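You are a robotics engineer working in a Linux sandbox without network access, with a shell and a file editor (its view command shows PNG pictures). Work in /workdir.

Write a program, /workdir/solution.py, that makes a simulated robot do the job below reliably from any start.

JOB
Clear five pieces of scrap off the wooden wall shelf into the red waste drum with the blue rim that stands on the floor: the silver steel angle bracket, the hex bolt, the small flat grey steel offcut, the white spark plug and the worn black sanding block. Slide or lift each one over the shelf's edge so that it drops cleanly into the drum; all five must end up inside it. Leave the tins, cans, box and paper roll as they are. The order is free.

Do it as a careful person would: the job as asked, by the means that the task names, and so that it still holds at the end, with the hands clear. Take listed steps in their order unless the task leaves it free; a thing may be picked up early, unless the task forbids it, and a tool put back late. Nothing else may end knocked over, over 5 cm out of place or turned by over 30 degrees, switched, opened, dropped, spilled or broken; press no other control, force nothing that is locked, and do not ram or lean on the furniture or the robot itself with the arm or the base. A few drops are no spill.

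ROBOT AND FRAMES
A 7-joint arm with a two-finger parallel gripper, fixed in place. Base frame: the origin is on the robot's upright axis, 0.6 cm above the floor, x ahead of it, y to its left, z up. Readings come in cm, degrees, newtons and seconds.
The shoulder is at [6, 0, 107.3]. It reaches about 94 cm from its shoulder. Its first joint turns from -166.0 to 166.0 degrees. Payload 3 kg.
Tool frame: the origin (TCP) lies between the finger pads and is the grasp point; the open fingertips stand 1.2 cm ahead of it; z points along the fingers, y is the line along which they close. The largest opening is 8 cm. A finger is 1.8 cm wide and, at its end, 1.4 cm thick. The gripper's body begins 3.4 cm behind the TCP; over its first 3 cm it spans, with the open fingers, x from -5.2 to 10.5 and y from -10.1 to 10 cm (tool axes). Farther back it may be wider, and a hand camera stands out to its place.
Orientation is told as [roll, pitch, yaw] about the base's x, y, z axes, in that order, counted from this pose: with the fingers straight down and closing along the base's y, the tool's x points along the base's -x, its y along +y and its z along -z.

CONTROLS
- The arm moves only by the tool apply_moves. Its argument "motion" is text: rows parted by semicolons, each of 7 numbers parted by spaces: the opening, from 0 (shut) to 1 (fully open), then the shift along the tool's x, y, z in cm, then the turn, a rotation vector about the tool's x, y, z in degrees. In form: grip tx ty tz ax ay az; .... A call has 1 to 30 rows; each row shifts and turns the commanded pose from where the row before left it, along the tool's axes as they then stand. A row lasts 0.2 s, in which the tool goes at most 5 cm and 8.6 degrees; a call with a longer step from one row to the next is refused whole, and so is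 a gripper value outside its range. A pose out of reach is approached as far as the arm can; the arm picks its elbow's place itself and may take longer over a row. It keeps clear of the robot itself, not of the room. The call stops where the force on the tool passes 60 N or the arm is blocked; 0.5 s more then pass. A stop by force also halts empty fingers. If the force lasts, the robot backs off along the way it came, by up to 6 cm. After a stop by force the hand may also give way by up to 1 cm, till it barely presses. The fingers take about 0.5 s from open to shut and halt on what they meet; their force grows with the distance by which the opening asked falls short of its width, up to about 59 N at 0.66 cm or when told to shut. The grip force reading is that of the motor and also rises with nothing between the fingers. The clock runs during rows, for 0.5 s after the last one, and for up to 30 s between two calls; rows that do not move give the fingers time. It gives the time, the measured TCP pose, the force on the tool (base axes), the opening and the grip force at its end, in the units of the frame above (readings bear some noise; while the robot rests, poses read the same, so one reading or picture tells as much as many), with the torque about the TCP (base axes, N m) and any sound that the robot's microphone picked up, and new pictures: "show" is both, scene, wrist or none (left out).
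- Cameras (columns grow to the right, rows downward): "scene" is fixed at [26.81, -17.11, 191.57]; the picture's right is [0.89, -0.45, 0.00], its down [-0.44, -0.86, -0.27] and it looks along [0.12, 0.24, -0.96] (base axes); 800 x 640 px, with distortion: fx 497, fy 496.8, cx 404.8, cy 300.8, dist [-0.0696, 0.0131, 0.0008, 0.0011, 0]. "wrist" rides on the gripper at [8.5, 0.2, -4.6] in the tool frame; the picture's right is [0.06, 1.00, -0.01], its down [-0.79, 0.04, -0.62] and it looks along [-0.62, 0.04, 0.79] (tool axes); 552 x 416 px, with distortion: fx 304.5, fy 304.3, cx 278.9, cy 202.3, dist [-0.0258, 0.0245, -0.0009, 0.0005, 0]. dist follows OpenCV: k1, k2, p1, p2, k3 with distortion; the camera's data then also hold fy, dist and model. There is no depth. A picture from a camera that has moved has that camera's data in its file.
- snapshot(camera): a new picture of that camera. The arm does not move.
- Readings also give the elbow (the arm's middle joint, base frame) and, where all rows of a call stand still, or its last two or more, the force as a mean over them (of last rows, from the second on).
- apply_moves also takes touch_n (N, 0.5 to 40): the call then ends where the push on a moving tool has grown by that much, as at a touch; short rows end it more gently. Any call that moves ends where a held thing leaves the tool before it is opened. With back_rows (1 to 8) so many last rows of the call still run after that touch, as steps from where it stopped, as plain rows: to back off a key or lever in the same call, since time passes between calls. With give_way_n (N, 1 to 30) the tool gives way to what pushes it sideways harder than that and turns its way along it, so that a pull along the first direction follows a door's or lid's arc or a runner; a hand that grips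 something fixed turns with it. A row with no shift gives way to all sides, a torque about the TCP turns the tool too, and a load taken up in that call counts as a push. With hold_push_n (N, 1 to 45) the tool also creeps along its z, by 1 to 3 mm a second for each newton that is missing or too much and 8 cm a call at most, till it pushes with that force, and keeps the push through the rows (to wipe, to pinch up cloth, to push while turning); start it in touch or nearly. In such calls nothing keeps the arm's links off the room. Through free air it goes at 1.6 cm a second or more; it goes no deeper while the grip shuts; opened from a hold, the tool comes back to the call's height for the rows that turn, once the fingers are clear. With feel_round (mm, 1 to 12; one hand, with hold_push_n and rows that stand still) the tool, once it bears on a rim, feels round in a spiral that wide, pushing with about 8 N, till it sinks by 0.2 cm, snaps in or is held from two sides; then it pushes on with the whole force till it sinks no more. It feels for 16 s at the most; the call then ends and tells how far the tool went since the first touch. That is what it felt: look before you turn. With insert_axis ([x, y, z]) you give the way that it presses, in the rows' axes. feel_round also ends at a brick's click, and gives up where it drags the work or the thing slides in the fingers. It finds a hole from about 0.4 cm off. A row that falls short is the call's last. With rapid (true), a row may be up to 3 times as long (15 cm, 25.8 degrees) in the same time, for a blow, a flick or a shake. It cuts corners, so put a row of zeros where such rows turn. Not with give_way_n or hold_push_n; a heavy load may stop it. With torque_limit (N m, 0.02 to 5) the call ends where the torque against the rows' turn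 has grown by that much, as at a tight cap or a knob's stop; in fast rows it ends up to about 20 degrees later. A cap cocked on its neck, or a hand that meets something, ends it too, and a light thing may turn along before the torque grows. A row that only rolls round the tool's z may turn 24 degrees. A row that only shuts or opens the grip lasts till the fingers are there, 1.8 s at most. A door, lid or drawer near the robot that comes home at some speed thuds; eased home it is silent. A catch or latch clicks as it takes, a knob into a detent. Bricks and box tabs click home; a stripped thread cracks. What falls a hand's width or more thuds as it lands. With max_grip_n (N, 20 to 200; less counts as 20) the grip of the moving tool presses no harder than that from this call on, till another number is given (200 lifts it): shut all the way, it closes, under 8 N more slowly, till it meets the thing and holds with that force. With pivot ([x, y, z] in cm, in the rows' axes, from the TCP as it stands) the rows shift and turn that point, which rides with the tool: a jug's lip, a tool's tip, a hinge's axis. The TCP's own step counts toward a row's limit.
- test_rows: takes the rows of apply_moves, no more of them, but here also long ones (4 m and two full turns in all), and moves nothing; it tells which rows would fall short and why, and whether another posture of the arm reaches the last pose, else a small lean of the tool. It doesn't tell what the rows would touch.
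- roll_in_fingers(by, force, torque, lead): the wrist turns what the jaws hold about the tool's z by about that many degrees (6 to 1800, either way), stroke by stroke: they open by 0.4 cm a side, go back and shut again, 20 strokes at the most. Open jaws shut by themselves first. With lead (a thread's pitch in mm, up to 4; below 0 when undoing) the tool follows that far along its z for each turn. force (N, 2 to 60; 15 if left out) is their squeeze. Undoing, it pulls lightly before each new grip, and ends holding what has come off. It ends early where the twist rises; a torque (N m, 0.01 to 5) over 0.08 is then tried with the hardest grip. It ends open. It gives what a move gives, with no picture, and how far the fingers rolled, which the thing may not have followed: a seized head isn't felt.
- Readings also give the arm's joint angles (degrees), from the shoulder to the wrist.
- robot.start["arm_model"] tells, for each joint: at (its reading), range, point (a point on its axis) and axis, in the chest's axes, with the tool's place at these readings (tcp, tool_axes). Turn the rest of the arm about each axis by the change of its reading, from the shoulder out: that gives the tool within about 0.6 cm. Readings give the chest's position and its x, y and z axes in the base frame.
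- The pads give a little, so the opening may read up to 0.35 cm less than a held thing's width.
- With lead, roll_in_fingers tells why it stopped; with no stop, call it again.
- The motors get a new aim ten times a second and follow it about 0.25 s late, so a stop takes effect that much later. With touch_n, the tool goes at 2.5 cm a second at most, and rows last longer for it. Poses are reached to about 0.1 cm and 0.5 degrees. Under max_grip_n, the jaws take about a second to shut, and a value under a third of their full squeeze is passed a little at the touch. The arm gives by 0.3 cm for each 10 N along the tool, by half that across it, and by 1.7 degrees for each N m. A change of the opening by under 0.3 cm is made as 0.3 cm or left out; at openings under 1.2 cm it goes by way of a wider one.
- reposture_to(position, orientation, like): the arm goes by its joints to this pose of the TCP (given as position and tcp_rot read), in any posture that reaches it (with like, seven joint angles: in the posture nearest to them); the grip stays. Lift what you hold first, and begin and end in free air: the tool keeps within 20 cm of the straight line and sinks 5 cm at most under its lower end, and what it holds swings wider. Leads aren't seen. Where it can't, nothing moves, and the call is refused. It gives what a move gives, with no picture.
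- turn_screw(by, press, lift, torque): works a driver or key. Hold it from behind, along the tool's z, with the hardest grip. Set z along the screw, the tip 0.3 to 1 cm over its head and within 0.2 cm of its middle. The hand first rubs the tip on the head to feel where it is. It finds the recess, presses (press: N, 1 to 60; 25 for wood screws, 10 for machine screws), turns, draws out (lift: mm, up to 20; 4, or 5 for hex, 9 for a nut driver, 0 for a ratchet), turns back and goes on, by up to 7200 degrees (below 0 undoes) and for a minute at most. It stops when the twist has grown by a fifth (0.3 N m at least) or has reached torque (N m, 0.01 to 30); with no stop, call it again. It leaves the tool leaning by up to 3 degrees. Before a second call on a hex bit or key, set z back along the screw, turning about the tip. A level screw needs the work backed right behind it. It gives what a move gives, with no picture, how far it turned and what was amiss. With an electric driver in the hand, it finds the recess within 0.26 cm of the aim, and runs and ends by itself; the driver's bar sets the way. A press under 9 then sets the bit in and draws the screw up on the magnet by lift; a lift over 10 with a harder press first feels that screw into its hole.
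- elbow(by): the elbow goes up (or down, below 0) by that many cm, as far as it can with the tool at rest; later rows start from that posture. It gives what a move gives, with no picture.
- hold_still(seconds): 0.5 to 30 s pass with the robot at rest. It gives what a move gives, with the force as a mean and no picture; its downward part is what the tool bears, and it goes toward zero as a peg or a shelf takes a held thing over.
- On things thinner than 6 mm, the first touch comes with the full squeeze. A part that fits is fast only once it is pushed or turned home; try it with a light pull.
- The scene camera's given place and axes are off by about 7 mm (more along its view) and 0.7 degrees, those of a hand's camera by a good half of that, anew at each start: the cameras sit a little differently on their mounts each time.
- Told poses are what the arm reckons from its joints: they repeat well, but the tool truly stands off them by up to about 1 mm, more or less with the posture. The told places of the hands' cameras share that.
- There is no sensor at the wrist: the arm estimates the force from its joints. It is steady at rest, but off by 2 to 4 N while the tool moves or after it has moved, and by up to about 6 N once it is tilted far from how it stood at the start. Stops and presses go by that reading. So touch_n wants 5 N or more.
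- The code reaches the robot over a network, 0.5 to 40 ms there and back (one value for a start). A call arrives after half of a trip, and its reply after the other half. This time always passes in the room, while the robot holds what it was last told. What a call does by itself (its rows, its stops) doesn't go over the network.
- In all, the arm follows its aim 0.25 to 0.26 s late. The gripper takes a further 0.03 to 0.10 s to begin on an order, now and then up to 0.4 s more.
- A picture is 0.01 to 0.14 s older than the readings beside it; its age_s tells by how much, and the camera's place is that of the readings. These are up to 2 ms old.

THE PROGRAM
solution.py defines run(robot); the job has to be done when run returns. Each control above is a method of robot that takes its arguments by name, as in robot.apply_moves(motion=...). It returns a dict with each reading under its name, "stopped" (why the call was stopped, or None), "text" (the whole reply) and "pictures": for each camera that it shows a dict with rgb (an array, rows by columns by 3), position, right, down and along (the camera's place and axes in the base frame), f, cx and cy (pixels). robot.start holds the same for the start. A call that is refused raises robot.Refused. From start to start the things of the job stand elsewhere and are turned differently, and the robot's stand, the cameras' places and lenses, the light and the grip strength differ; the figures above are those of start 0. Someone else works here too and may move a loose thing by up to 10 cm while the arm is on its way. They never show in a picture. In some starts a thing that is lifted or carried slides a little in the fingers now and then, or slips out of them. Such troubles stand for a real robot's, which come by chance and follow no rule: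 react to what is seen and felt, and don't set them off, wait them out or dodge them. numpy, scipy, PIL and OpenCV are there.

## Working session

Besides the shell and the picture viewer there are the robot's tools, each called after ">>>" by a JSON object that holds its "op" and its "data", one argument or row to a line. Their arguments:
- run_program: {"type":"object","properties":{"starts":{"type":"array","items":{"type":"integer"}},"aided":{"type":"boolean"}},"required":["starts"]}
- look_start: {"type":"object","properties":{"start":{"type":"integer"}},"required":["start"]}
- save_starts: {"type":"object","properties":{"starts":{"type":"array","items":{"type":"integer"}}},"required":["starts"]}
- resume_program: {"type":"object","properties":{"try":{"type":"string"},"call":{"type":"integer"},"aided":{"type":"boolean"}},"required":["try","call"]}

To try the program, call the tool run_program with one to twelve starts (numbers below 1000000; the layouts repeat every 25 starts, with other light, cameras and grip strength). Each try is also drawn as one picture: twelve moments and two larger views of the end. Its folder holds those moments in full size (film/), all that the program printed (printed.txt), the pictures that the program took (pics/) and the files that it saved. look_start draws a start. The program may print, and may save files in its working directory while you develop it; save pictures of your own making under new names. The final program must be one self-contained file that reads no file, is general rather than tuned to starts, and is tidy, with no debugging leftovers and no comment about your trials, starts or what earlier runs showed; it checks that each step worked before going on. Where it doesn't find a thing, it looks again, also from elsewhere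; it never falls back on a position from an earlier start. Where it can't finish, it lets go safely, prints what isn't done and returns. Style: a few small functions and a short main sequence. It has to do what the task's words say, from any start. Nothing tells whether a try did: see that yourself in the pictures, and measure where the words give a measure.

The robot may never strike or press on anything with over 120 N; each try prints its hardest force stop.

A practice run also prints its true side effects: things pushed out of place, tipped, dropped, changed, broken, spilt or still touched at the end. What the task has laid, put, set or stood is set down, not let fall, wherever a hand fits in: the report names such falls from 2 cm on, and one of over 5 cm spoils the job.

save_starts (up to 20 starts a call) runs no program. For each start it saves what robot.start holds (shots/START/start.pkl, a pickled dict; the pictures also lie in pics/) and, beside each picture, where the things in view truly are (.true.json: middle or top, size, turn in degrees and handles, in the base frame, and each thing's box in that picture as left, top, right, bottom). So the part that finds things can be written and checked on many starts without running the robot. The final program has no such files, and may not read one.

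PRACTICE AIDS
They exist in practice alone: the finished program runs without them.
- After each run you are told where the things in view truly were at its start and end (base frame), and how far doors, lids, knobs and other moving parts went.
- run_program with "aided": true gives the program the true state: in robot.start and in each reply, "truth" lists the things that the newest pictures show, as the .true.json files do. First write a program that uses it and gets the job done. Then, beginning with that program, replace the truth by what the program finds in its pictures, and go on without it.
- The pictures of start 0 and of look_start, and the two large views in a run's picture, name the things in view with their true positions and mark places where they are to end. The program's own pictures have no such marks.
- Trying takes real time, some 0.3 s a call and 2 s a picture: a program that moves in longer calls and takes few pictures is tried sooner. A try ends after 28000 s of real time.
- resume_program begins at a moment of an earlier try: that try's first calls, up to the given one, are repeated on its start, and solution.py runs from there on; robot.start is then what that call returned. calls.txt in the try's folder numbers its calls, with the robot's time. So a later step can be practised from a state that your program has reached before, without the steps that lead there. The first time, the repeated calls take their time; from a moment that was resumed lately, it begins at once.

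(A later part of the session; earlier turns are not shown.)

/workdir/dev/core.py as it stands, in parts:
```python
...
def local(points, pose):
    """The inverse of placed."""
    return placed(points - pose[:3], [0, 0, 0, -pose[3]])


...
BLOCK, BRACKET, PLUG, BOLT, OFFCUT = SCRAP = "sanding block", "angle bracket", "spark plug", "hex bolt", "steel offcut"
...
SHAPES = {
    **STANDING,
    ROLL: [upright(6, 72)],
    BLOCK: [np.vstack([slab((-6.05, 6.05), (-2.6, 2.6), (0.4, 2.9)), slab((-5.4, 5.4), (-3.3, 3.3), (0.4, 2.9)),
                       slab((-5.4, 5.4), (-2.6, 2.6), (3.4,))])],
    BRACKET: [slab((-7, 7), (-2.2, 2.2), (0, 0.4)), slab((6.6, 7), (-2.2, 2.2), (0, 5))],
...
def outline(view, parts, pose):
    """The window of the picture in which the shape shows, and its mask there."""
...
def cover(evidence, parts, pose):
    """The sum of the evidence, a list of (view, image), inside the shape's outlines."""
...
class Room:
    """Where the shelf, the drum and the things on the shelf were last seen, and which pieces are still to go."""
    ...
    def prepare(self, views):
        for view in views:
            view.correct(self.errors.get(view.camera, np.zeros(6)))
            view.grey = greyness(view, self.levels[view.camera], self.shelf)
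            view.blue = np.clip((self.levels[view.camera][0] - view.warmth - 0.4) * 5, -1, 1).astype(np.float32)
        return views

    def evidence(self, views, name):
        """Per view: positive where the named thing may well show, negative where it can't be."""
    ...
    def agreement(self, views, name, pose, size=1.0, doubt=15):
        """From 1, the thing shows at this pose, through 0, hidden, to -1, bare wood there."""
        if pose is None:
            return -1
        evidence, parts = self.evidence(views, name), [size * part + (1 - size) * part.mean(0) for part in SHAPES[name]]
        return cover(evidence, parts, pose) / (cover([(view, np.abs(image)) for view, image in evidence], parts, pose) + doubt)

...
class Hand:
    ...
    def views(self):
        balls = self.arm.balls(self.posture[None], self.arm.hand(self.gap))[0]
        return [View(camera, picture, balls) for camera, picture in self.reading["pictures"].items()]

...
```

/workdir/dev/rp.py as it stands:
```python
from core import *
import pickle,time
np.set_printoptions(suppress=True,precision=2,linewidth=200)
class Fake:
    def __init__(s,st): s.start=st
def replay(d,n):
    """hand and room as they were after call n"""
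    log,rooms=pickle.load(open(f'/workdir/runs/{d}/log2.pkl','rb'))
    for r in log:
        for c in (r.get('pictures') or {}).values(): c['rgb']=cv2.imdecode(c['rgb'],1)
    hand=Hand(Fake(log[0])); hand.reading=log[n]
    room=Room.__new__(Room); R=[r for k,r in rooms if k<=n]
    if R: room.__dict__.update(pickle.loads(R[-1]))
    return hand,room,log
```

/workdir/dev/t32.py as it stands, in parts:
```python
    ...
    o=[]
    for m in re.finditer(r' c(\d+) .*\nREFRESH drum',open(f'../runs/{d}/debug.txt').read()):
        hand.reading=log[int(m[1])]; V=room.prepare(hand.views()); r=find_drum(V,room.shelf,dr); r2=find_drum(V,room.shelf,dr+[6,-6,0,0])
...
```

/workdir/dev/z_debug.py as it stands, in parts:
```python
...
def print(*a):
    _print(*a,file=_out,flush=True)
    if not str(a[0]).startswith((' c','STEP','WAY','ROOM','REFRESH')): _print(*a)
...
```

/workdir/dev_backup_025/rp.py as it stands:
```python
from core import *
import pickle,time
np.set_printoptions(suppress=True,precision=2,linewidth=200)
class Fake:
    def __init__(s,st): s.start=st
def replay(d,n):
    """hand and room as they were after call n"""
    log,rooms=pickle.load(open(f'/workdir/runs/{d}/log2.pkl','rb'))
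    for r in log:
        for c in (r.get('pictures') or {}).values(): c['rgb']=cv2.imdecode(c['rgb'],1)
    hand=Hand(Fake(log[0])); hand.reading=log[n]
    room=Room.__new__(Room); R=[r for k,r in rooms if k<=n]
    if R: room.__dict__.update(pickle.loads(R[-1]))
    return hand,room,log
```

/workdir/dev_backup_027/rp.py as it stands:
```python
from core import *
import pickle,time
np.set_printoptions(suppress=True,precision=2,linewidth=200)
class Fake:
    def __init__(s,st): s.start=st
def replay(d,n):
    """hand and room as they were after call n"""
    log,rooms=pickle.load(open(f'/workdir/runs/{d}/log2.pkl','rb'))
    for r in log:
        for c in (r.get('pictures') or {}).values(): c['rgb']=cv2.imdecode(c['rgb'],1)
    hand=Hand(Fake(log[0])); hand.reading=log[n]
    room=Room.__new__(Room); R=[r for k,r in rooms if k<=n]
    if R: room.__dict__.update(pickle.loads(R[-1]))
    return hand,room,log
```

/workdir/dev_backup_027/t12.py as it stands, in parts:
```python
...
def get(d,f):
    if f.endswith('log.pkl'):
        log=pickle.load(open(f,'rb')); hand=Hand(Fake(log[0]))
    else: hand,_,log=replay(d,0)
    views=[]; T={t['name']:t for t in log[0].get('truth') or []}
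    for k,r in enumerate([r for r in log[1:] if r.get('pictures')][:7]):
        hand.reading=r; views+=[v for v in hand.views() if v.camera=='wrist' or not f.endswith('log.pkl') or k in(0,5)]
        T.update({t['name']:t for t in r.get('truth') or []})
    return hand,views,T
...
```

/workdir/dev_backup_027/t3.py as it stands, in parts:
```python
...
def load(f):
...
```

>>> {"op": "run_program", "data": {
  "starts": [26,27,29,30,32,35,36,39,44,45,46,47],
  "aided": true
}}

```text
start 26: the program ran to its end; ended at 338 s after 134 calls; force stops 0; side effects: none; picture: runs/029_start26/film.png
truly, at the start (base frame, cm): steel bracket middle [78.9, 32.3, 94.6], turned 8.0 degrees; waste drum middle [46.4, 1.3, 30.6], turned -80.0 degrees; hex bolt middle [64.0, 31.3, 92.9], turned -41.0 degrees; steel offcut middle [67.9, 21.4, 92.2], turned 114.0 degrees; spark plug middle [46.1, 42.0, 92.9], turned -43.0 degrees; sanding block middle [28.8, 62.8, 93.8], turned 20.0 degrees; seam sealer tin middle [47.0, 54.0, 99.1], turned -53.0 degrees
truly, at the end (base frame, cm): steel bracket middle [47.0, 4.8, 3.4], turned -101.0 degrees; waste drum middle [46.4, 1.3, 30.6], turned -80.0 degrees; hex bolt middle [36.5, 0.7, 1.8], turned -113.0 degrees; steel offcut middle [53.3, -7.0, 1.1], turned 125.0 degrees; spark plug middle [50.1, -4.2, 1.7], turned 107.0 degrees; sanding block middle [41.2, 10.4, 4.3], turned 74.0 degrees

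start 27: the program ran to its end; ended at 338 s after 137 calls; force stops 0; side effects: none; picture: runs/029_start27/film.png
truly, at the start (base frame, cm): steel bracket middle [63.2, 18.7, 93.8], turned -9.0 degrees; waste drum middle [38.5, -22.7, 30.5], turned -71.0 degrees; hex bolt middle [56.5, 28.9, 92.1], turned -57.0 degrees; steel offcut middle [69.9, 28.3, 91.4], turned -12.0 degrees; spark plug middle [38.7, 38.7, 92.1], turned -42.0 degrees; sanding block middle [8.6, 69.1, 93.0], turned -138.0 degrees; primer can middle [66.3, 35.9, 101.3], turned 6.0 degrees; abrasive discs box middle [60.4, 47.2, 104.8], turned -31.0 degrees; cavity wax can middle [51.7, 51.9, 101.3], turned -23.0 degrees; seam sealer tin middle [40.0, 54.0, 98.3], turned -19.0 degrees
truly, at the end (base frame, cm): steel bracket middle [33.5, -14.4, 2.6], turned -86.0 degrees; waste drum middle [38.5, -22.7, 30.5], turned -71.0 degrees; hex bolt middle [35.5, -22.3, 1.0], turned 104.0 degrees; steel offcut middle [32.7, -9.8, 0.8], turned -29.0 degrees; spark plug middle [24.8, -30.3, 0.9], turned -145.0 degrees; sanding block middle [43.6, -18.3, 1.8], turned 46.0 degrees

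start 29: the program ran to its end; ended at 346 s after 145 calls; force stops 0; side effects: none; picture: runs/029_start29/film.png
truly, at the start (base frame, cm): steel bracket middle [76.2, 22.2, 94.2], turned -125.0 degrees; waste drum middle [47.2, -2.3, 30.0], turned 27.0 degrees; hex bolt middle [57.7, 22.0, 92.5], turned -61.0 degrees; steel offcut middle [58.1, 29.4, 91.8], turned -6.0 degrees; spark plug middle [46.0, 39.3, 92.5], turned -44.0 degrees; sanding block middle [12.8, 64.3, 93.4], turned -115.0 degrees; seam sealer tin middle [35.3, 51.1, 98.7], turned -2.0 degrees; cavity wax can middle [50.8, 49.0, 101.7], turned -4.0 degrees; zinc spray can middle [40.8, 61.7, 101.7], turned -44.0 degrees; combination spanner middle [43.6, 66.8, 127.7], turned 46.0 degrees; abrasive discs box middle [60.7, 42.4, 105.2], turned -34.0 degrees; combination spanner middle [39.7, 70.7, 128.1], turned -133.0 degrees; combination spanner middle [35.7, 74.5, 128.6], turned -136.0 degrees; combination spanner middle [31.8, 78.4, 129.1], turned 137.0 degrees; masking tape roll middle [52.6, 56.3, 152.0], turned -45.0 degrees; primer can middle [68.9, 31.6, 101.7], turned -66.0 degrees
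truly, at the end (base frame, cm): steel bracket middle [55.3, 5.1, 3.0], turned -55.0 degrees; waste drum middle [47.2, -2.3, 30.0], turned 27.0 degrees; hex bolt middle [55.3, -9.9, 1.3], turned 122.0 degrees; steel offcut middle [55.4, 11.3, 0.9], turned -23.0 degrees; spark plug middle [49.0, 1.2, 1.3], turned 158.0 degrees; sanding block middle [42.3, -2.6, 2.2], turned 123.0 degrees; primer can middle [68.9, 31.6, 101.7], turned -66.0 degrees; abrasive discs box middle [60.7, 42.4, 105.2], turned -34.0 degrees; masking paper roll middle [86.6, 18.1, 127.7], turned -87.0 degrees

start 30: the program ran to its end; ended at 339 s after 155 calls; force stops 0; side effects: none; picture: runs/029_start30/film.png
truly, at the start (base frame, cm): steel bracket middle [68.6, 18.3, 94.5], turned 90.0 degrees; waste drum middle [59.6, 0.9, 27.9], turned 61.0 degrees; hex bolt middle [57.3, 20.8, 92.9], turned -24.0 degrees; steel offcut middle [52.6, 18.4, 92.2], turned 72.0 degrees; spark plug middle [40.7, 32.0, 92.8], turned -40.0 degrees; sanding block middle [16.2, 59.7, 93.7], turned -117.0 degrees
truly, at the end (base frame, cm): steel bracket middle [56.4, -9.7, 3.4], turned 148.0 degrees; waste drum middle [59.6, 0.9, 27.9], turned 60.0 degrees; hex bolt middle [50.5, -2.3, 1.7], turned -64.0 degrees; steel offcut middle [50.1, -8.7, 0.9], turned 125.0 degrees; spark plug middle [64.3, -6.1, 1.6], turned -144.0 degrees; sanding block middle [64.5, 1.4, 2.5], turned 125.0 degrees; masking paper roll middle [85.1, 20.2, 128.0], turned -45.0 degrees; abrasive discs box middle [60.5, 39.2, 105.5], turned -28.0 degrees; primer can middle [71.5, 36.6, 102.0], turned -8.0 degrees

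start 32: the program ran to its end; ended at 402 s after 182 calls; force stops 0; side effects: none; picture: runs/029_start32/film.png
truly, at the start (base frame, cm): steel bracket middle [66.5, -48.8, 94.4], turned 50.0 degrees; waste drum middle [40.2, -49.8, 27.7], turned 13.0 degrees; hex bolt middle [59.7, -22.4, 92.7], turned -87.0 degrees; steel offcut middle [70.6, -32.5, 92.0], turned -48.0 degrees; spark plug middle [63.9, -1.2, 92.7], turned -83.0 degrees; sanding block middle [48.6, 44.5, 93.6], turned -75.0 degrees
truly, at the end (base frame, cm): steel bracket middle [26.5, -52.2, 2.9], turned 85.0 degrees; waste drum middle [40.2, -49.8, 27.7], turned 13.0 degrees; hex bolt middle [39.4, -59.5, 2.6], turned -172.0 degrees; steel offcut middle [48.9, -59.1, 0.8], turned 69.0 degrees; spark plug middle [43.7, -49.4, 4.8], turned 35.0 degrees; sanding block middle [39.8, -49.7, 2.4], turned -173.0 degrees; primer can middle [75.3, -22.0, 101.9], turned -26.0 degrees; masking paper roll middle [81.2, -42.5, 127.9], turned -88.0 degrees
! c132 stopped: the held thing left the tool; the commanded pose is now the measured one
! failed c133 discard take steel offcut
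! seek ended c142 {'spark plug': (77.1, 12.3), 'steel offcut': (85.6, 27.9)} missing []
Not done: not known to be in the drum: steel offcut

start 35: the program ran to its end; ended at 319 s after 137 calls; force stops 0; side effects: none; picture: runs/029_start35/film.png
truly, at the start (base frame, cm): steel bracket middle [84.7, 28.5, 94.4], turned -136.0 degrees; waste drum middle [69.0, 4.9, 28.4], turned -1.0 degrees; hex bolt middle [64.3, 24.8, 92.8], turned -24.0 degrees; steel offcut middle [68.1, 17.2, 92.1], turned -76.0 degrees; spark plug middle [52.3, 43.7, 92.7], turned -42.0 degrees; sanding block middle [23.2, 64.7, 93.6], turned -150.0 degrees
truly, at the end (base frame, cm): steel bracket middle [71.3, 8.7, 3.2], turned -131.0 degrees; waste drum middle [69.0, 4.9, 28.4], turned -1.0 degrees; hex bolt middle [70.2, -7.6, 1.6], turned -12.0 degrees; steel offcut middle [64.2, 1.2, 0.8], turned -23.0 degrees; spark plug middle [58.4, 3.7, 1.5], turned -60.0 degrees; sanding block middle [75.7, 2.7, 4.1], turned 84.0 degrees; primer can middle [76.9, 33.0, 101.9], turned 11.0 degrees; masking paper roll middle [91.8, 20.1, 127.9], turned -23.0 degrees; abrasive discs box middle [64.7, 44.3, 105.4], turned 3.0 degrees

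start 36: the program ran to its end; ended at 444 s after 203 calls; force stops 0; side effects: none; picture: runs/029_start36/film.png
truly, at the start (base frame, cm): steel bracket middle [76.6, 0.6, 93.9], turned -30.0 degrees; waste drum middle [39.2, -29.2, 26.3], turned 151.0 degrees; hex bolt middle [57.2, 22.1, 92.3], turned -62.0 degrees; steel offcut middle [59.0, 15.1, 91.5], turned -83.0 degrees; spark plug middle [40.3, 33.0, 92.2], turned -45.0 degrees; sanding block middle [20.3, 62.0, 93.1], turned 30.0 degrees; seam sealer tin middle [41.0, 46.4, 98.4], turned -2.0 degrees; abrasive discs box middle [57.3, 37.8, 104.9], turned -43.0 degrees; cavity wax can middle [55.0, 53.0, 101.4], turned -28.0 degrees; zinc spray can middle [37.5, 65.6, 101.4], turned 7.0 degrees; combination spanner middle [43.1, 66.5, 127.4], turned 47.0 degrees; primer can middle [68.9, 31.0, 101.4], turned -59.0 degrees; combination spanner middle [39.1, 70.3, 127.9], turned -131.0 degrees
truly, at the end (base frame, cm): steel bracket middle [39.4, -26.8, 4.5], turned -53.0 degrees; waste drum middle [39.2, -29.2, 26.3], turned 151.0 degrees; hex bolt middle [31.5, -28.8, 1.0], turned -121.0 degrees; steel offcut middle [47.9, -24.0, 0.3], turned -55.0 degrees; spark plug middle [51.1, -24.1, 0.9], turned -150.0 degrees; sanding block middle [34.4, -18.2, 1.8], turned -132.0 degrees
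! c72 stopped in row 4: the held thing left the tool; the commanded pose is now the measured one
! failed c75 discard take hex bolt
! seek ended c80 {'sanding block': (42.6, 11.4), 'angle bracket': (125.8, 5.2), 'hex bolt': (97.7, 8.3)} missing []
! c115 stopped: the held thing left the tool; the commanded pose is now the measured one
! failed c116 discard take angle bracket
! seek ended c122 {'hex bolt': (97.7, 8.3), 'angle bracket': (125.8, 5.2)} missing []

start 39: the program ran to its end; ended at 347 s after 137 calls; force stops 0; side effects: none; picture: runs/029_start39/film.png
truly, at the start (base frame, cm): steel bracket middle [82.5, 0.6, 94.3], turned 78.0 degrees; waste drum middle [50.8, -19.7, 28.6], turned -54.0 degrees; hex bolt middle [65.0, 23.6, 92.7], turned -62.0 degrees; steel offcut middle [79.8, 24.7, 92.0], turned -58.0 degrees; spark plug middle [48.6, 35.4, 92.6], turned -47.0 degrees; sanding block middle [31.1, 66.0, 93.5], turned 74.0 degrees
truly, at the end (base frame, cm): steel bracket middle [47.2, -18.1, 3.1], turned 12.0 degrees; waste drum middle [50.8, -19.7, 28.6], turned -54.0 degrees; hex bolt middle [43.7, -18.0, 2.0], turned -26.0 degrees; steel offcut middle [55.3, -22.1, 0.8], turned -9.0 degrees; spark plug middle [59.6, -12.5, 1.4], turned 90.0 degrees; sanding block middle [42.3, -9.6, 2.3], turned -142.0 degrees

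start 44: the program ran to its end; ended at 309 s after 124 calls; force stops 0; side effects: none; picture: runs/029_start44/film.png
truly, at the start (base frame, cm): steel bracket middle [85.8, -1.5, 94.9], turned 167.0 degrees; waste drum middle [38.0, -22.8, 28.2], turned -180.0 degrees; hex bolt middle [71.9, 10.1, 93.3], turned -34.0 degrees; steel offcut middle [73.3, 19.8, 92.6], turned 74.0 degrees; spark plug middle [56.5, 24.9, 93.2], turned -51.0 degrees; sanding block middle [35.0, 54.8, 94.1], turned -96.0 degrees; seam sealer tin middle [55.3, 35.3, 99.4], turned -81.0 degrees
truly, at the end (base frame, cm): steel bracket middle [40.3, -25.9, 3.7], turned 86.0 degrees; waste drum middle [38.0, -22.8, 28.2], turned -180.0 degrees; hex bolt middle [35.1, -8.0, 2.1], turned 15.0 degrees; steel offcut middle [28.7, -16.7, 1.4], turned -109.0 degrees; spark plug middle [30.2, -27.4, 2.0], turned 114.0 degrees; sanding block middle [34.6, -33.5, 3.2], turned 161.0 degrees

start 45: the program ran to its end; ended at 432 s after 186 calls; force stops 0; side effects: none; picture: runs/029_start45/film.png
truly, at the start (base frame, cm): steel bracket middle [75.0, 8.6, 95.2], turned 3.0 degrees; waste drum middle [48.8, -7.5, 28.1], turned 29.0 degrees; hex bolt middle [61.5, 20.0, 93.6], turned -43.0 degrees; steel offcut middle [69.1, 23.0, 92.9], turned -82.0 degrees; spark plug middle [46.5, 34.0, 93.5], turned -49.0 degrees; sanding block middle [35.2, 71.0, 94.4], turned 14.0 degrees
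truly, at the end (base frame, cm): steel bracket middle [45.2, 2.1, 4.8], turned 38.0 degrees; waste drum middle [48.8, -7.5, 28.1], turned 29.0 degrees; hex bolt middle [36.7, -5.9, 2.4], turned -114.0 degrees; steel offcut middle [43.9, -14.3, 1.6], turned 32.0 degrees; spark plug middle [40.2, 0.9, 2.3], turned -150.0 degrees; sanding block middle [50.3, -5.6, 3.2], turned 163.0 degrees; primer can middle [74.6, 30.1, 102.7], turned -65.0 degrees
! c57 stopped: the held thing left the tool; the commanded pose is now the measured one
! failed c58 discard take spark plug
! seek ended c63 {'sanding block': (41.8, 19.5), 'angle bracket': (115.2, 9.0), 'steel offcut': (100.3, 13.9), 'spark plug': (103.5, 1.7)} missing []
! c113 stopped in row 3: the held thing left the tool; the commanded pose is now the measured one
! failed c116 discard take angle bracket
! seek ended c121 {'sanding block': (41.8, 19.5), 'angle bracket': (114.4, 7.7)} missing []
! c134 stopped: the held thing left the tool; the commanded pose is now the measured one
! failed c135 discard take sanding block
! seek ended c139 {'angle bracket': (114.4, 7.7), 'sanding block': (36.9, 10.3)} missing []

start 46: the program ran to its end; ended at 313 s after 142 calls; force stops 0; side effects: none; picture: runs/029_start46/film.png
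truly, at the start (base frame, cm): steel bracket middle [78.1, 6.2, 93.8], turned 136.0 degrees; waste drum middle [60.0, 9.5, 26.2], turned 172.0 degrees; hex bolt middle [65.3, 16.7, 92.2], turned -56.0 degrees; steel offcut middle [55.8, 23.3, 91.4], turned -94.0 degrees; spark plug middle [55.2, 35.2, 92.1], turned -50.0 degrees; sanding block middle [25.9, 62.3, 93.0], turned 18.0 degrees
truly, at the end (base frame, cm): steel bracket middle [55.8, 10.6, 2.5], turned -77.0 degrees; waste drum middle [60.0, 9.5, 26.2], turned 172.0 degrees; hex bolt middle [61.1, 18.3, 0.9], turned 121.0 degrees; steel offcut middle [55.1, 22.7, 0.2], turned -128.0 degrees; spark plug middle [61.9, 10.4, 0.9], turned -53.0 degrees; sanding block middle [70.0, 16.0, 1.7], turned -83.0 degrees; primer can middle [79.2, 23.3, 101.3], turned -30.0 degrees; abrasive discs box middle [69.4, 33.7, 104.8], turned -58.0 degrees; cavity wax can middle [66.5, 44.3, 101.3], turned -12.0 degrees; masking paper roll middle [92.5, 11.2, 127.3], turned -50.0 degrees; seam sealer tin middle [53.1, 46.2, 98.3], turned -70.0 degrees

start 47: the program ran to its end; ended at 361 s after 139 calls; force stops 0; side effects: none; picture: runs/029_start47/film.png
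truly, at the start (base frame, cm): steel bracket middle [91.0, -15.8, 94.6], turned -169.0 degrees; waste drum middle [32.8, -31.2, 31.2], turned 160.0 degrees; hex bolt middle [66.9, 4.9, 93.1], turned -47.0 degrees; steel offcut middle [81.7, 7.2, 92.3], turned 114.0 degrees; spark plug middle [50.2, 15.6, 92.9], turned -41.0 degrees; sanding block middle [27.6, 47.8, 93.8], turned -172.0 degrees; primer can middle [77.6, 13.8, 102.1], turned -1.0 degrees; abrasive discs box middle [65.8, 25.2, 105.6], turned -83.0 degrees
truly, at the end (base frame, cm): steel bracket middle [36.4, -26.8, 3.5], turned -120.0 degrees; waste drum middle [32.8, -31.2, 31.2], turned 160.0 degrees; hex bolt middle [41.7, -33.8, 1.9], turned 9.0 degrees; steel offcut middle [38.5, -38.2, 1.1], turned -86.0 degrees; spark plug middle [17.2, -34.0, 1.8], turned 21.0 degrees; sanding block middle [22.6, -35.3, 2.7], turned -67.0 degrees
```

```bash
cd /workdir/runs; sed -n '/ c124 /,$p' 029_start32/debug.txt | cut -c1-200 | grep -v "touch_n': 10" | head -75
```

```text
 c124 t276.8 rows2 {'show': 'both'} [112.47  10.32   6.7 ] F [1.4, 0.0, -0.3] gap 3.82 0.2  
REFRESH t0.1 ['steel offcut d=[0.02 0.01 0.38] agree 0.88 err [ 0.19 -0.13]']
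STEP t0.1 take steel offcut cost 0.2 at [-0.3  0.   1.2] z [0. 0.] cam -144 gap 3.8 spare 3.5 
WAY t1.4 [(112, 10, 2), (113, 9, 6), (126, -8, 8), (128, -17, -5), (125, -18, -19)] spare 0.7 hazard 7 of 56 cm
 c128 t285.9 rows12 {'touch_n': 6} [112.72  10.54   1.06] F [1.8, -0.8, 3.1] gap 3.82 0.0 stopped in row 12: TOUCH 
 c129 t288.9 rows9  [112.72  10.52   1.06] F [1.8, -0.6, 2.4] gap 1.69 50.5  
 c130 t289.8 rows2  [112.43  10.3    2.22] F [1.3, 0.0, 0.3] gap 1.69 50.7  
 c131 t290.8 rows1 reposture_to [113.08   9.4    5.69] F [1.4, 0.4, -0.9] gap 1.69 50.5  
! c132 stopped: the held thing left the tool; the commanded pose is now the measured one
 c132 t291.9 rows1 reposture_to [123.23  -3.58   7.26] F [-1.5, -3.9, -0.1] gap 0.0 42.7 the held thing left the tool [('heard', 'thud')]
 c133 t293.9 rows3  [123.12  -3.45   7.26] F [-0.4, -0.6, 1.6] gap 3.82 0.1  [('heard', 'thud, thud')]
! failed c133 discard take steel offcut
WAY t0.3 [(123, -3, 7), (95, -9, 27)] spare 5.6 
 c134 t296.6 rows1 reposture_to [94.56 -8.96 26.6 ] F [3.1, -0.4, -1.7] gap 3.82 0.0  
 c135 t297.6 rows2 {'show': 'wrist'} [94.61 -8.95 26.59] F [2.8, -0.4, -1.8] gap 3.82 0.0  
WAY t0.3 [(95, -9, 27), (98, 10, 36)] spare 2.0 
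 c136 t300.7 rows1 reposture_to [98.17 10.   36.12] F [2.5, -1.1, 1.3] gap 3.82 0.0  
 c137 t301.6 rows2 {'show': 'wrist'} [98.19  9.97 36.14] F [2.4, -1.2, 1.4] gap 3.82 0.1  
REFRESH t0.0 ['steel offcut gone']
WAY t0.2 [(98, 10, 36), (116, -3, 30)] spare 2.1 
 c138 t303.4 rows1 reposture_to [115.76  -2.85  30.17] F [0.0, -0.5, 1.4] gap 3.82 0.1  
 c139 t304.3 rows2 {'show': 'wrist'} [115.75  -2.82  30.13] F [-0.3, -1.5, 1.0] gap 3.82 0.0  
WAY t0.2 [(116, -3, 30), (79, 3, 42), (78, 10, 36)] spare 2.1 
 c140 t307.1 rows1 reposture_to [79.4   3.16 41.86] F [-0.1, -0.6, 2.2] gap 3.82 0.1  
 c141 t308.1 rows1 reposture_to [77.85 10.07 36.18] F [0.1, -0.5, -1.1] gap 3.82 0.0  
 c142 t309.0 rows2 {'show': 'wrist'} [77.86 10.07 36.18] F [0.0, -0.8, -1.0] gap 3.82 0.2  
REFRESH t0.1 []
! seek ended c142 {'spark plug': (77.1, 12.3), 'steel offcut': (85.6, 27.9)} missing []
STEP t5.9 drag spark plug cost 3.3 at [1.8 0.  2.9] z [-0.07 -0.03] cam 13 gap 0.0 spare 2.2 SHIFT [ 6.43 -7.66]
WAY t0.2 [(78, 10, 36), (72, 2, 40), (74, 5, 28), (78, 11, 8)] spare 2.0 
 c143 t316.5 rows1 reposture_to [71.9   2.5  39.68] F [1.5, 0.9, -0.4] gap 3.82 0.1  
 c144 t318.8 rows1 reposture_to [73.92  4.61 27.58] F [1.9, -1.1, 0.2] gap 3.82 0.1  
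 c145 t320.9 rows1 reposture_to [77.67 10.75  8.4 ] F [0.0, -1.2, 0.5] gap 3.82 0.0  
 c146 t322.2 rows3  [77.67 10.75  8.4 ] F [0.0, -1.1, 0.5] gap 0.0 42.8  
 c147 t323.1 rows2 {'show': 'both'} [77.67 10.75  8.4 ] F [0.1, -1.1, 0.4] gap 0.0 42.8  
REFRESH t0.3 ['spark plug d=[-0.11  0.04 -0.3 ] agree 0.95 err [0.02 0.01]']
STEP t5.7 drag spark plug cost 3.7 at [1.7 0.1 2.8] z [-0.01 -0.01] cam 16 gap 0.0 spare 1.8 SHIFT [ 8.66 -5.  ]
 c151 t335.9 rows11 {'touch_n': 6} [77.3  10.53  2.69] F [0.8, -0.8, 0.2] gap 0.0 42.9 stopped in row 11: TOUCH 
 c152 t336.6 rows1  [77.31 10.53  2.69] F [-0.4, -0.8, 3.7] gap 0.0 43.1  
 c153 t337.3 rows1  [77.3  10.52  2.68] F [-2.3, -0.6, 8.1] gap 0.0 43.1  
 c154 t338.0 rows1  [77.3  10.52  2.68] F [-3.5, -0.5, 11.9] gap 0.0 43.1  
 c155 t342.8 rows21 {'touch_n': 20} [85.77  5.67  2.65] F [3.4, 4.2, 10.6] gap 0.0 43.0  
 c156 t343.6 rows1  [85.9   5.48  2.77] F [1.3, -0.2, 0.0] gap 0.0 42.4  
 c157 t344.8 rows3  [85.91  5.48  2.82] F [1.4, -0.7, 0.1] gap 0.0 43.1  
 c158 t345.7 rows2  [85.38  5.37  3.86] F [2.4, 0.0, 0.9] gap 0.0 43.2  
 c159 t347.2 rows5  [85.42  3.08  8.28] F [2.1, -0.7, 0.1] gap 0.0 42.7  
 c160 t348.1 rows2 {'show': 'both'} [85.42  3.1   8.26] F [2.3, -0.8, 0.1] gap 0.0 42.9  
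REFRESH t0.3 ['spark plug d=[-3.9  -9.01 -0.21] agree 0.94 err [0.02 0.  ]']
STEP t0.1 take spark plug cost 0.0 at [ 1.  -0.   1.2] z [0. 0.] cam -84 gap 3.6 spare 5.8 
WAY t0.2 [(85, 3, 8), (86, 6, 7)] spare 3.4 
 c161 t351.9 rows1 reposture_to [85.66  6.29  6.73] F [0.8, -0.4, 0.6] gap 0.0 42.8  
 c162 t353.2 rows3  [85.68  6.28  6.69] F [0.8, -0.2, 0.3] gap 3.6 0.0  
 c163 t354.1 rows2 {'show': 'both'} [85.68  6.28  6.69] F [0.8, -0.2, 0.2] gap 3.6 0.2  
REFRESH t0.3 ['spark plug d=[ 0.06 -0.02 -0.26] agree 0.82 err [ 0.08 -0.01]']
STEP t0.1 take spark plug cost 0.0 at [ 1.1 -0.   1.2] z [0. 0.] cam -84 gap 3.6 spare 5.8 
WAY t1.3 [(86, 6, 4), (91, 7, 7), (113, 6, 6), (122, -7, 6), (126, -15, -4), (125, -14, -19)] spare 2.1 hazard 9 of 74 cm
 c167 t362.4 rows11 {'touch_n': 6} [85.69  6.36  1.05] F [0.6, 0.1, 2.5] gap 3.6 0.1 stopped in row 8: TOUCH 
 c168 t365.2 rows9  [85.69  6.35  1.04] F [1.2, 0.0, 1.6] gap 1.73 56.2  
 c169 t366.3 rows3  [85.71  6.33  3.72] F [0.4, 0.3, -0.5] gap 1.73 56.3  
 c170 t367.2 rows1 reposture_to [90.69  6.63  6.9 ] F [0.4, 0.9, -0.4] gap 1.73 56.3  
 c171 t369.4 rows1 reposture_to [113.22   5.8    6.22] F [1.1, -0.4, 1.6] gap 1.73 56.0  
 c172 t370.4 rows1 reposture_to [122.4   -6.6    6.02] F [1.6, 0.5, -0.7] gap 1.69 55.8  
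 c173 t371.4 rows1 reposture_to [125.97 -15.46  -4.16] F [1.4, 0.8, -0.9] gap 1.69 55.7  
 c174 t373.4 rows1 reposture_to [124.62 -13.92 -19.34] F [1.0, 0.0, -0.2] gap 1.69 56.0  
 c175 t374.3 rows2 {'show': 'both'} [124.63 -13.91 -19.3 ] F [1.5, -0.3, 0.3] gap 1.69 56.0  
REFRESH drum [-0.06  0.02]
 c176 t385.9 rows28 {'touch_n': 12} [123.83 -16.32 -46.28] F [2.5, -1.5, 0.7] gap 1.69 55.7  
 c177 t387.4 rows3  [123.83 -16.39 -46.29] F [2.4, -0.8, 0.1] gap 7.99 0.1  [('heard', 'thud')]
 c178 t389.9 rows10  [124.57 -13.97 -19.3 ] F [1.2, -0.7, -1.0] gap 7.99 0.1  
 c179 t391.4 rows3  [124.57 -13.98 -19.32] F [1.1, -0.3, -0.8] gap 3.64 0.1  
STEP none t6.5
WAY t0.1 [(125, -14, -19), (127, -14, -12), (123, -12, 16)] spare 4.0 
 c180 t399.3 rows1 reposture_to [127.15 -14.25 -12.07] F [1.1, -0.9, 0.9] gap 3.64 0.1  
 c181 t401.1 rows1 reposture_to [122.51 -11.62  16.13] F [2.3, 0.8, 0.4] gap 3.64 0.0  
 c182 t402.0 rows2 {'show': 'none'} [122.52 -11.62  16.1 ] F [2.0, 0.8, 0.0] gap 3.64 0.0  
```

```bash
cd /workdir/runs; for k in "36 c72" "36 c115" "45 c57" "45 c113" "45 c134"; do set -- $k; echo "== $k"; grep -B11 -A1 "^! $2 " 029_start$1/debug.txt | grep -v "touch_n': 10" | sed -n '/STEP/,$p' | cut -c1-200 | tail -9; done; cat ../dev/t30.py
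```

```text
== 36 c72
STEP t0.1 take hex bolt cost 1.6 at [-0.6  0.   1.4] z [-0.34  0.1 ] cam -17 gap 3.0 spare 1.3 
WAY t1.1 [(98, 7, 4), (106, 8, 7), (121, -30, 2), (123, -41, -20), (126, -42, -21)] spare 1.9 hazard 33 of 79 cm
 c70 t175.8 rows11 {'touch_n': 6} [96.33  7.78  1.43] F [-0.3, -0.8, 2.9] gap 2.88 0.1 stopped in row 10: TOUCH 
 c71 t183.0 rows9  [96.28  7.81  1.44] F [0.5, -1.4, 2.2] gap 1.07 18.1  
! c72 stopped in row 4: the held thing left the tool; the commanded pose is now the measured one
 c72 t184.5 rows4  [97.73  7.3   4.27] F [0.4, -1.5, 1.7] gap 0.0 20.0 stopped in row 4: the held thing left the tool 
== 36 c115
STEP t0.1 take angle bracket cost 2.0 at [ 1.  -0.   1.2] z [0. 0.] cam -167 gap 6.2 spare 5.2 
WAY t1.1 [(127, 5, 2), (126, 6, 5), (117, 6, 7), (123, -29, -3), (123, -41, -21)] spare 0.8 hazard 32 of 73 cm
 c112 t264.0 rows11 {'touch_n': 6} [126.56   5.37   1.23] F [-0.8, 0.2, 3.1] gap 6.2 0.0 stopped in row 9: TOUCH 
 c113 t266.6 rows9  [126.55   5.39   1.23] F [-0.5, 0.2, 2.7] gap 4.37 27.1  
 c114 t267.5 rows2  [126.58   5.37   2.62] F [1.0, -0.6, -0.3] gap 4.39 0.0  
! c115 stopped: the held thing left the tool; the commanded pose is now the measured one
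 c115 t268.1 rows1 reposture_to [126.56   5.38   2.46] F [0.2, -0.1, 1.9] gap 0.0 20.8 the held thing left the tool 
== 45 c57
STEP t0.2 take spark plug cost 0.4 at [1.1 0.  1.4] z [0.01 0.24] cam 87 gap 3.6 spare 3.1 
WAY t1.3 [(77, 3, 4), (87, 7, 6), (105, 6, 7), (115, -11, 3), (116, -23, -20)] spare 1.9 hazard 17 of 75 cm
 c52 t131.4 rows11 {'touch_n': 6} [77.1   4.86  1.27] F [0.1, -0.3, -0.3] gap 3.62 0.0 stopped in row 10: TOUCH 
 c53 t134.1 rows9  [77.1   4.86  1.27] F [-0.4, -1.5, -0.4] gap 1.78 51.1  
 c54 t135.4 rows4  [77.03  2.5   3.68] F [1.4, -0.2, -0.6] gap 1.78 51.0  
 c55 t136.6 rows1 reposture_to [86.9   7.32  6.4 ] F [-0.8, 1.1, -1.5] gap 1.78 50.6  
 c56 t138.6 rows1 reposture_to [104.46   6.44   6.5 ] F [-0.6, -0.4, -0.5] gap 1.78 51.1  
! c57 stopped: the held thing left the tool; the commanded pose is now the measured one
 c57 t139.6 rows1 reposture_to [108.72   1.44   5.54] F [2.5, -8.0, -0.1] gap 0.0 38.6 the held thing left the tool 
== 45 c113
STEP t0.1 take angle bracket cost 2.2 at [ 1.  -0.   1.3] z [0.08 0.1 ] cam -128 gap 6.2 spare 3.0 
WAY t0.9 [(115, 8, 2), (116, 8, 6), (108, 7, 8), (114, -13, 4), (116, -15, 3), (114, -22, -20)] spare 0.7 hazard 13 of 60 cm
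 c111 t262.3 rows11 {'touch_n': 6} [115.89   9.77   1.17] F [-0.5, 0.8, -2.0] gap 6.18 0.1 stopped in row 11: TOUCH 
 c112 t265.1 rows9  [115.86   9.78   1.18] F [-1.4, 0.4, -1.4] gap 4.34 50.8  
! c113 stopped in row 3: the held thing left the tool; the commanded pose is now the measured one
 c113 t266.5 rows3  [114.88   8.41   2.39] F [0.3, -0.6, -1.3] gap 0.0 39.1 stopped in row 3: the held thing left the tool 
== 45 c134
STEP t0.1 take sanding block cost 2.8 at [-4.3 -0.   2. ] z [0.13 0.2 ] cam 56 gap 8.0 spare 2.1 
WAY t2.6 [(39, 15, 5), (38, 10, 22), (54, 11, 27), (76, 7, 18), (86, 3, 8), (98, 4, 7), (109, -11, 6), (116, -17, -2), (113, -20, -20)] spare 2.0 hazard 31 of 139 cm
 c132 t302.4 rows8  [39.65 15.5   2.  ] F [-1.4, -1.2, 2.0] gap 6.19 45.9  
 c133 t303.7 rows4  [39.25 14.8   5.25] F [0.2, 2.3, -1.2] gap 6.19 46.3  
! c134 stopped: the held thing left the tool; the commanded pose is now the measured one
 c134 t305.0 rows1 reposture_to [38.34 11.69 17.94] F [-0.2, -0.5, 2.9] gap 0.0 38.8 the held thing left the tool 
import glob,re,collections
C=collections.Counter()
for f in sorted(glob.glob('../runs/0[2-9]*/debug.txt')):
    if f<'../runs/023': continue
    L=open(f).read().split('\n'); step=None
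    for i,l in enumerate(L):
        if l.startswith('STEP'): step=l
        if 'hazard' in l and 'bracket' in step: C[re.sub(r'.* at ','',step).split(']')[0]]+=1
        if l.startswith(' c') and 'left the tool' in l:
            print(f.split('/')[2],step[10:])
            for k in L[i-4:i+1]:
                if k.startswith(' c'): print('    ',k[:130])
print(C)
```

```bash
cd /workdir/dev; cat ev.py; python ev.py "029_start32:137:steel offcut" "029_start32:142:steel offcut"; python - <<'E'
from rp import *
hand,room,log=replay('029_start32',142); V=[]
for n in (135,137,139,142): hand.reading=log[n]; V+=hand.views()
room.prepare(V); p=room.things[OFFCUT]
print([round(cover([e],SHAPES[OFFCUT],p)) for e in room.evidence(V,OFFCUT)],[round(cover([(v,v.steepness)],SHAPES[OFFCUT],p)) for v in V],room.agreement(V,OFFCUT,p))
print({n:local(p[:3],room.shelf)[:2] for n,p in room.things.items()})
E
```

```text
# RUN:N:name -> picture, evidence for wrist and scene
from rp import *
import sys
rows=[]
for a in sys.argv[1:]:
    d,n,name=a.split(':'); n=int(n); name=[k for k in SHAPES if k.endswith(name)][0]
    hand,room,log=replay(d,n-1); hand.reading=log[n]; views=room.prepare(hand.views()); I=[]
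    for v,e in room.evidence(views,name):
        if v.camera!='wrist': print('scene',cover([(v,e)],SHAPES[name],room.things[name])); continue
        print(a,cover([(v,e)],SHAPES[name],room.things[name]),room.levels['wrist'],wood_levels([v],room.shelf),list(room.pieces))
        for im in (v.rgb[:,:,::-1].copy(),cv2.cvtColor((v.grey*127+128).astype(np.uint8),cv2.COLOR_GRAY2BGR),cv2.cvtColor((e*127+128).astype(np.uint8),cv2.COLOR_GRAY2BGR)):
            for part in SHAPES[name]: cv2.polylines(im,[cv2.convexHull((v.corners(placed(part,room.things[name]))*16).astype(np.int32))],True,(0,255,0),1,cv2.LINE_AA,4)
            I.append(im)
    rows.append(np.hstack(I))
cv2.imwrite('../pics/sheet.png',cv2.resize(np.vstack(rows),None,fx=.7,fy=.7,interpolation=cv2.INTER_AREA))
029_start32:137:steel offcut -330.7047119140625 (np.float32(0.20284027), np.float32(1.040745)) (np.float32(0.1729047), np.float32(1.0400617)) ['spark plug', 'steel offcut']
[0, 0, 0, 54] [38, 202, 27, 182] 0.7192521861330322
{'big tin': array([63.54,  8.72]), 'box': array([89.64, 24.38]), 'small tin': array([23.26, 16.94]), 'can 1': array([51.16, 17.53]), 'can 2': array([99.09, 21.18]), 'can 3': array([77.73, 28.72]), 'paper roll': array([120.24,  24.29]), 'spark plug': array([77.1 , 12.35]), 'steel offcut': array([85.55, 27.86])}Traceback (most recent call last):
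  File "/workdir/dev/ev.py", line 10, in <module>
    print(a,cover([(v,e)],SHAPES[name],room.things[name]),room.levels['wrist'],wood_levels([v],room.shelf),list(room.pieces))
                                       ~~~~~~~~~~~^^^^^^
KeyError: 'steel offcut'
```

View /workdir/pics/sheet.png

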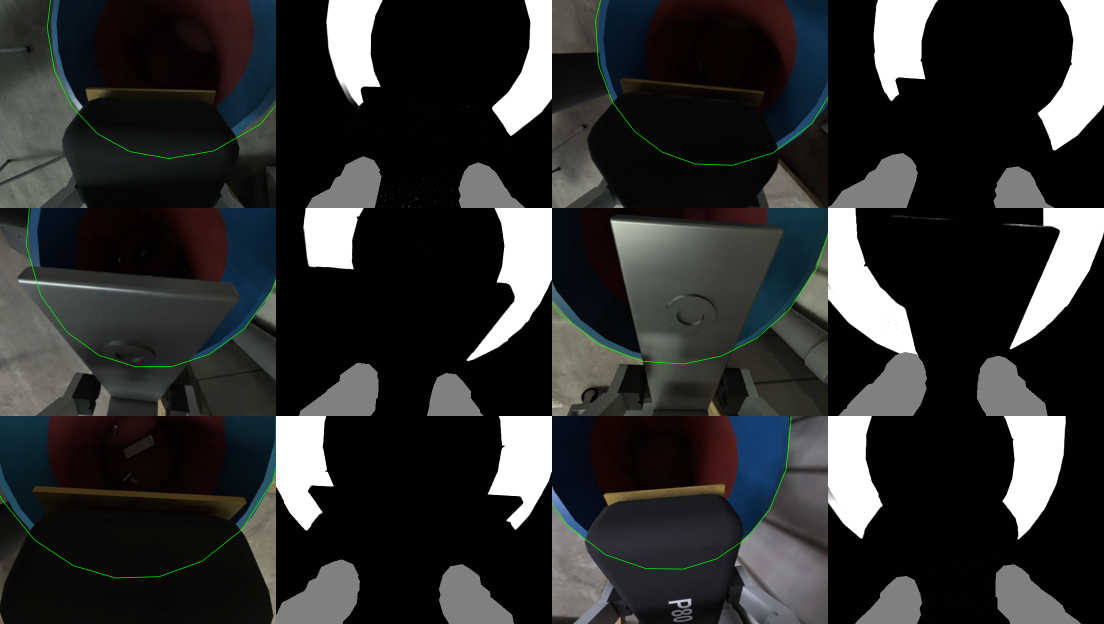

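```bash
cd /workdir/dev; cat > t33.py <<'E'
from t12 import *
import re
def shown(room,views,name,pose):
    o=[]
    for view,image in room.evidence(views,name):
        w,m=outline(view,SHAPES[name],pose); o.append((m*(image[w]>0)).sum()/(m.sum()+30))
    return max(o)
for f in sorted(glob.glob('../runs/02[6789]*/log2.pkl'))[int(sys.argv[1])::2]:
    d=f.split('/')[2]; hand,views,T=get(d,f); hand,_,log=replay(d,0); rooms=pickle.load(open(f,'rb'))[1]
    room=Room.__new__(Room); room.__dict__.update(pickle.loads(rooms[0][1])); room.prepare(views)
    s=d+' '+' '.join('%s %.2f'%(n[-4:],shown(room,views,n,p)) for n,p in sorted(room.things.items()) if shown(room,views,n,p)<.75)
    txt=open(f'../runs/{d}/debug.txt').read()
    for m in re.finditer(r'! failed c(\d+) \w+ \w+ (.*)\n(?:[^!].*\n)*! seek ended c(\d+)',txt):
        room.__dict__.update(pickle.loads([r for k,r in rooms if k<=int(m[3])][-1])); V=[]
        for r in log[int(m[1])+1:int(m[3])+1]:
            if r.get('pictures'): hand.reading=r; V+=hand.views()
        room.prepare(V); s+=' | seek %s %.2f'%(m[2],shown(room,V,m[2],room.things[m[2]])) if m[2] in room.things else ' | none'
    print(s,flush=True)
E
export OMP_NUM_THREADS=1; python t33.py 0 > /tmp/a.txt 2>&1 & python t33.py 1 > /tmp/b.txt 2>&1; wait; cat /tmp/a.txt /tmp/b.txt
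```

```text
026_start15 an 3 0.65
026_start17 an 2 0.66 an 3 0.72
026_start19 box 0.32 an 3 0.65
026_start20 box 0.70 an 1 0.72 an 3 0.62
026_start22 an 3 0.68
026_start24 an 2 0.65 an 3 0.45
027_start28 box 0.52 an 2 0.33
027_start34 
027_start43 box 0.34 an 2 0.49 an 3 0.72
028_start38 an 3 0.28
028_start41 box 0.40 an 1 0.48 an 2 0.34 an 3 0.24
028_start53 roll 0.60
028_start88 an 3 0.22 | seek hex bolt 0.92
029_start27 box 0.58
029_start30 
029_start35 an 3 0.67
029_start39 box 0.41 an 3 0.75
029_start45 an 2 0.59 an 3 0.41 | seek spark plug 0.94 | seek angle bracket 0.98 | seek sanding block 0.97
029_start47 an 3 0.68
026_start16 box 0.39 an 2 0.19 an 3 0.45
026_start18 box 0.46 an 2 0.70 an 3 0.68 | seek steel offcut 0.91
026_start2 box 0.49 an 3 0.68
026_start21 an 1 0.72 an 2 0.51 an 3 0.26 | seek spark plug 0.89
026_start23 box 0.73 an 2 0.55 an 3 0.69 | seek steel offcut 0.87
027_start25 box 0.48
027_start31 box 0.48 an 3 0.30
027_start38 an 3 0.28
028_start28 box 0.52 an 2 0.34
028_start40 box 0.58 an 3 0.21 | seek hex bolt 0.88
028_start42 box 0.63 an 2 0.44 an 3 0.53
028_start63 box 0.60 an 2 0.72 an 3 0.05
029_start26 box 0.55 an 3 0.17
029_start29 
029_start32 box 0.53 an 3 0.38 | seek steel offcut 0.38
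029_start36 cket 0.74 an 2 0.63 an 3 0.51 | seek hex bolt 0.89 | seek angle bracket 0.68
029_start44 box 0.33 an 2 0.70
029_start46 box 0.61 an 1 0.62 an 3 0.28
```

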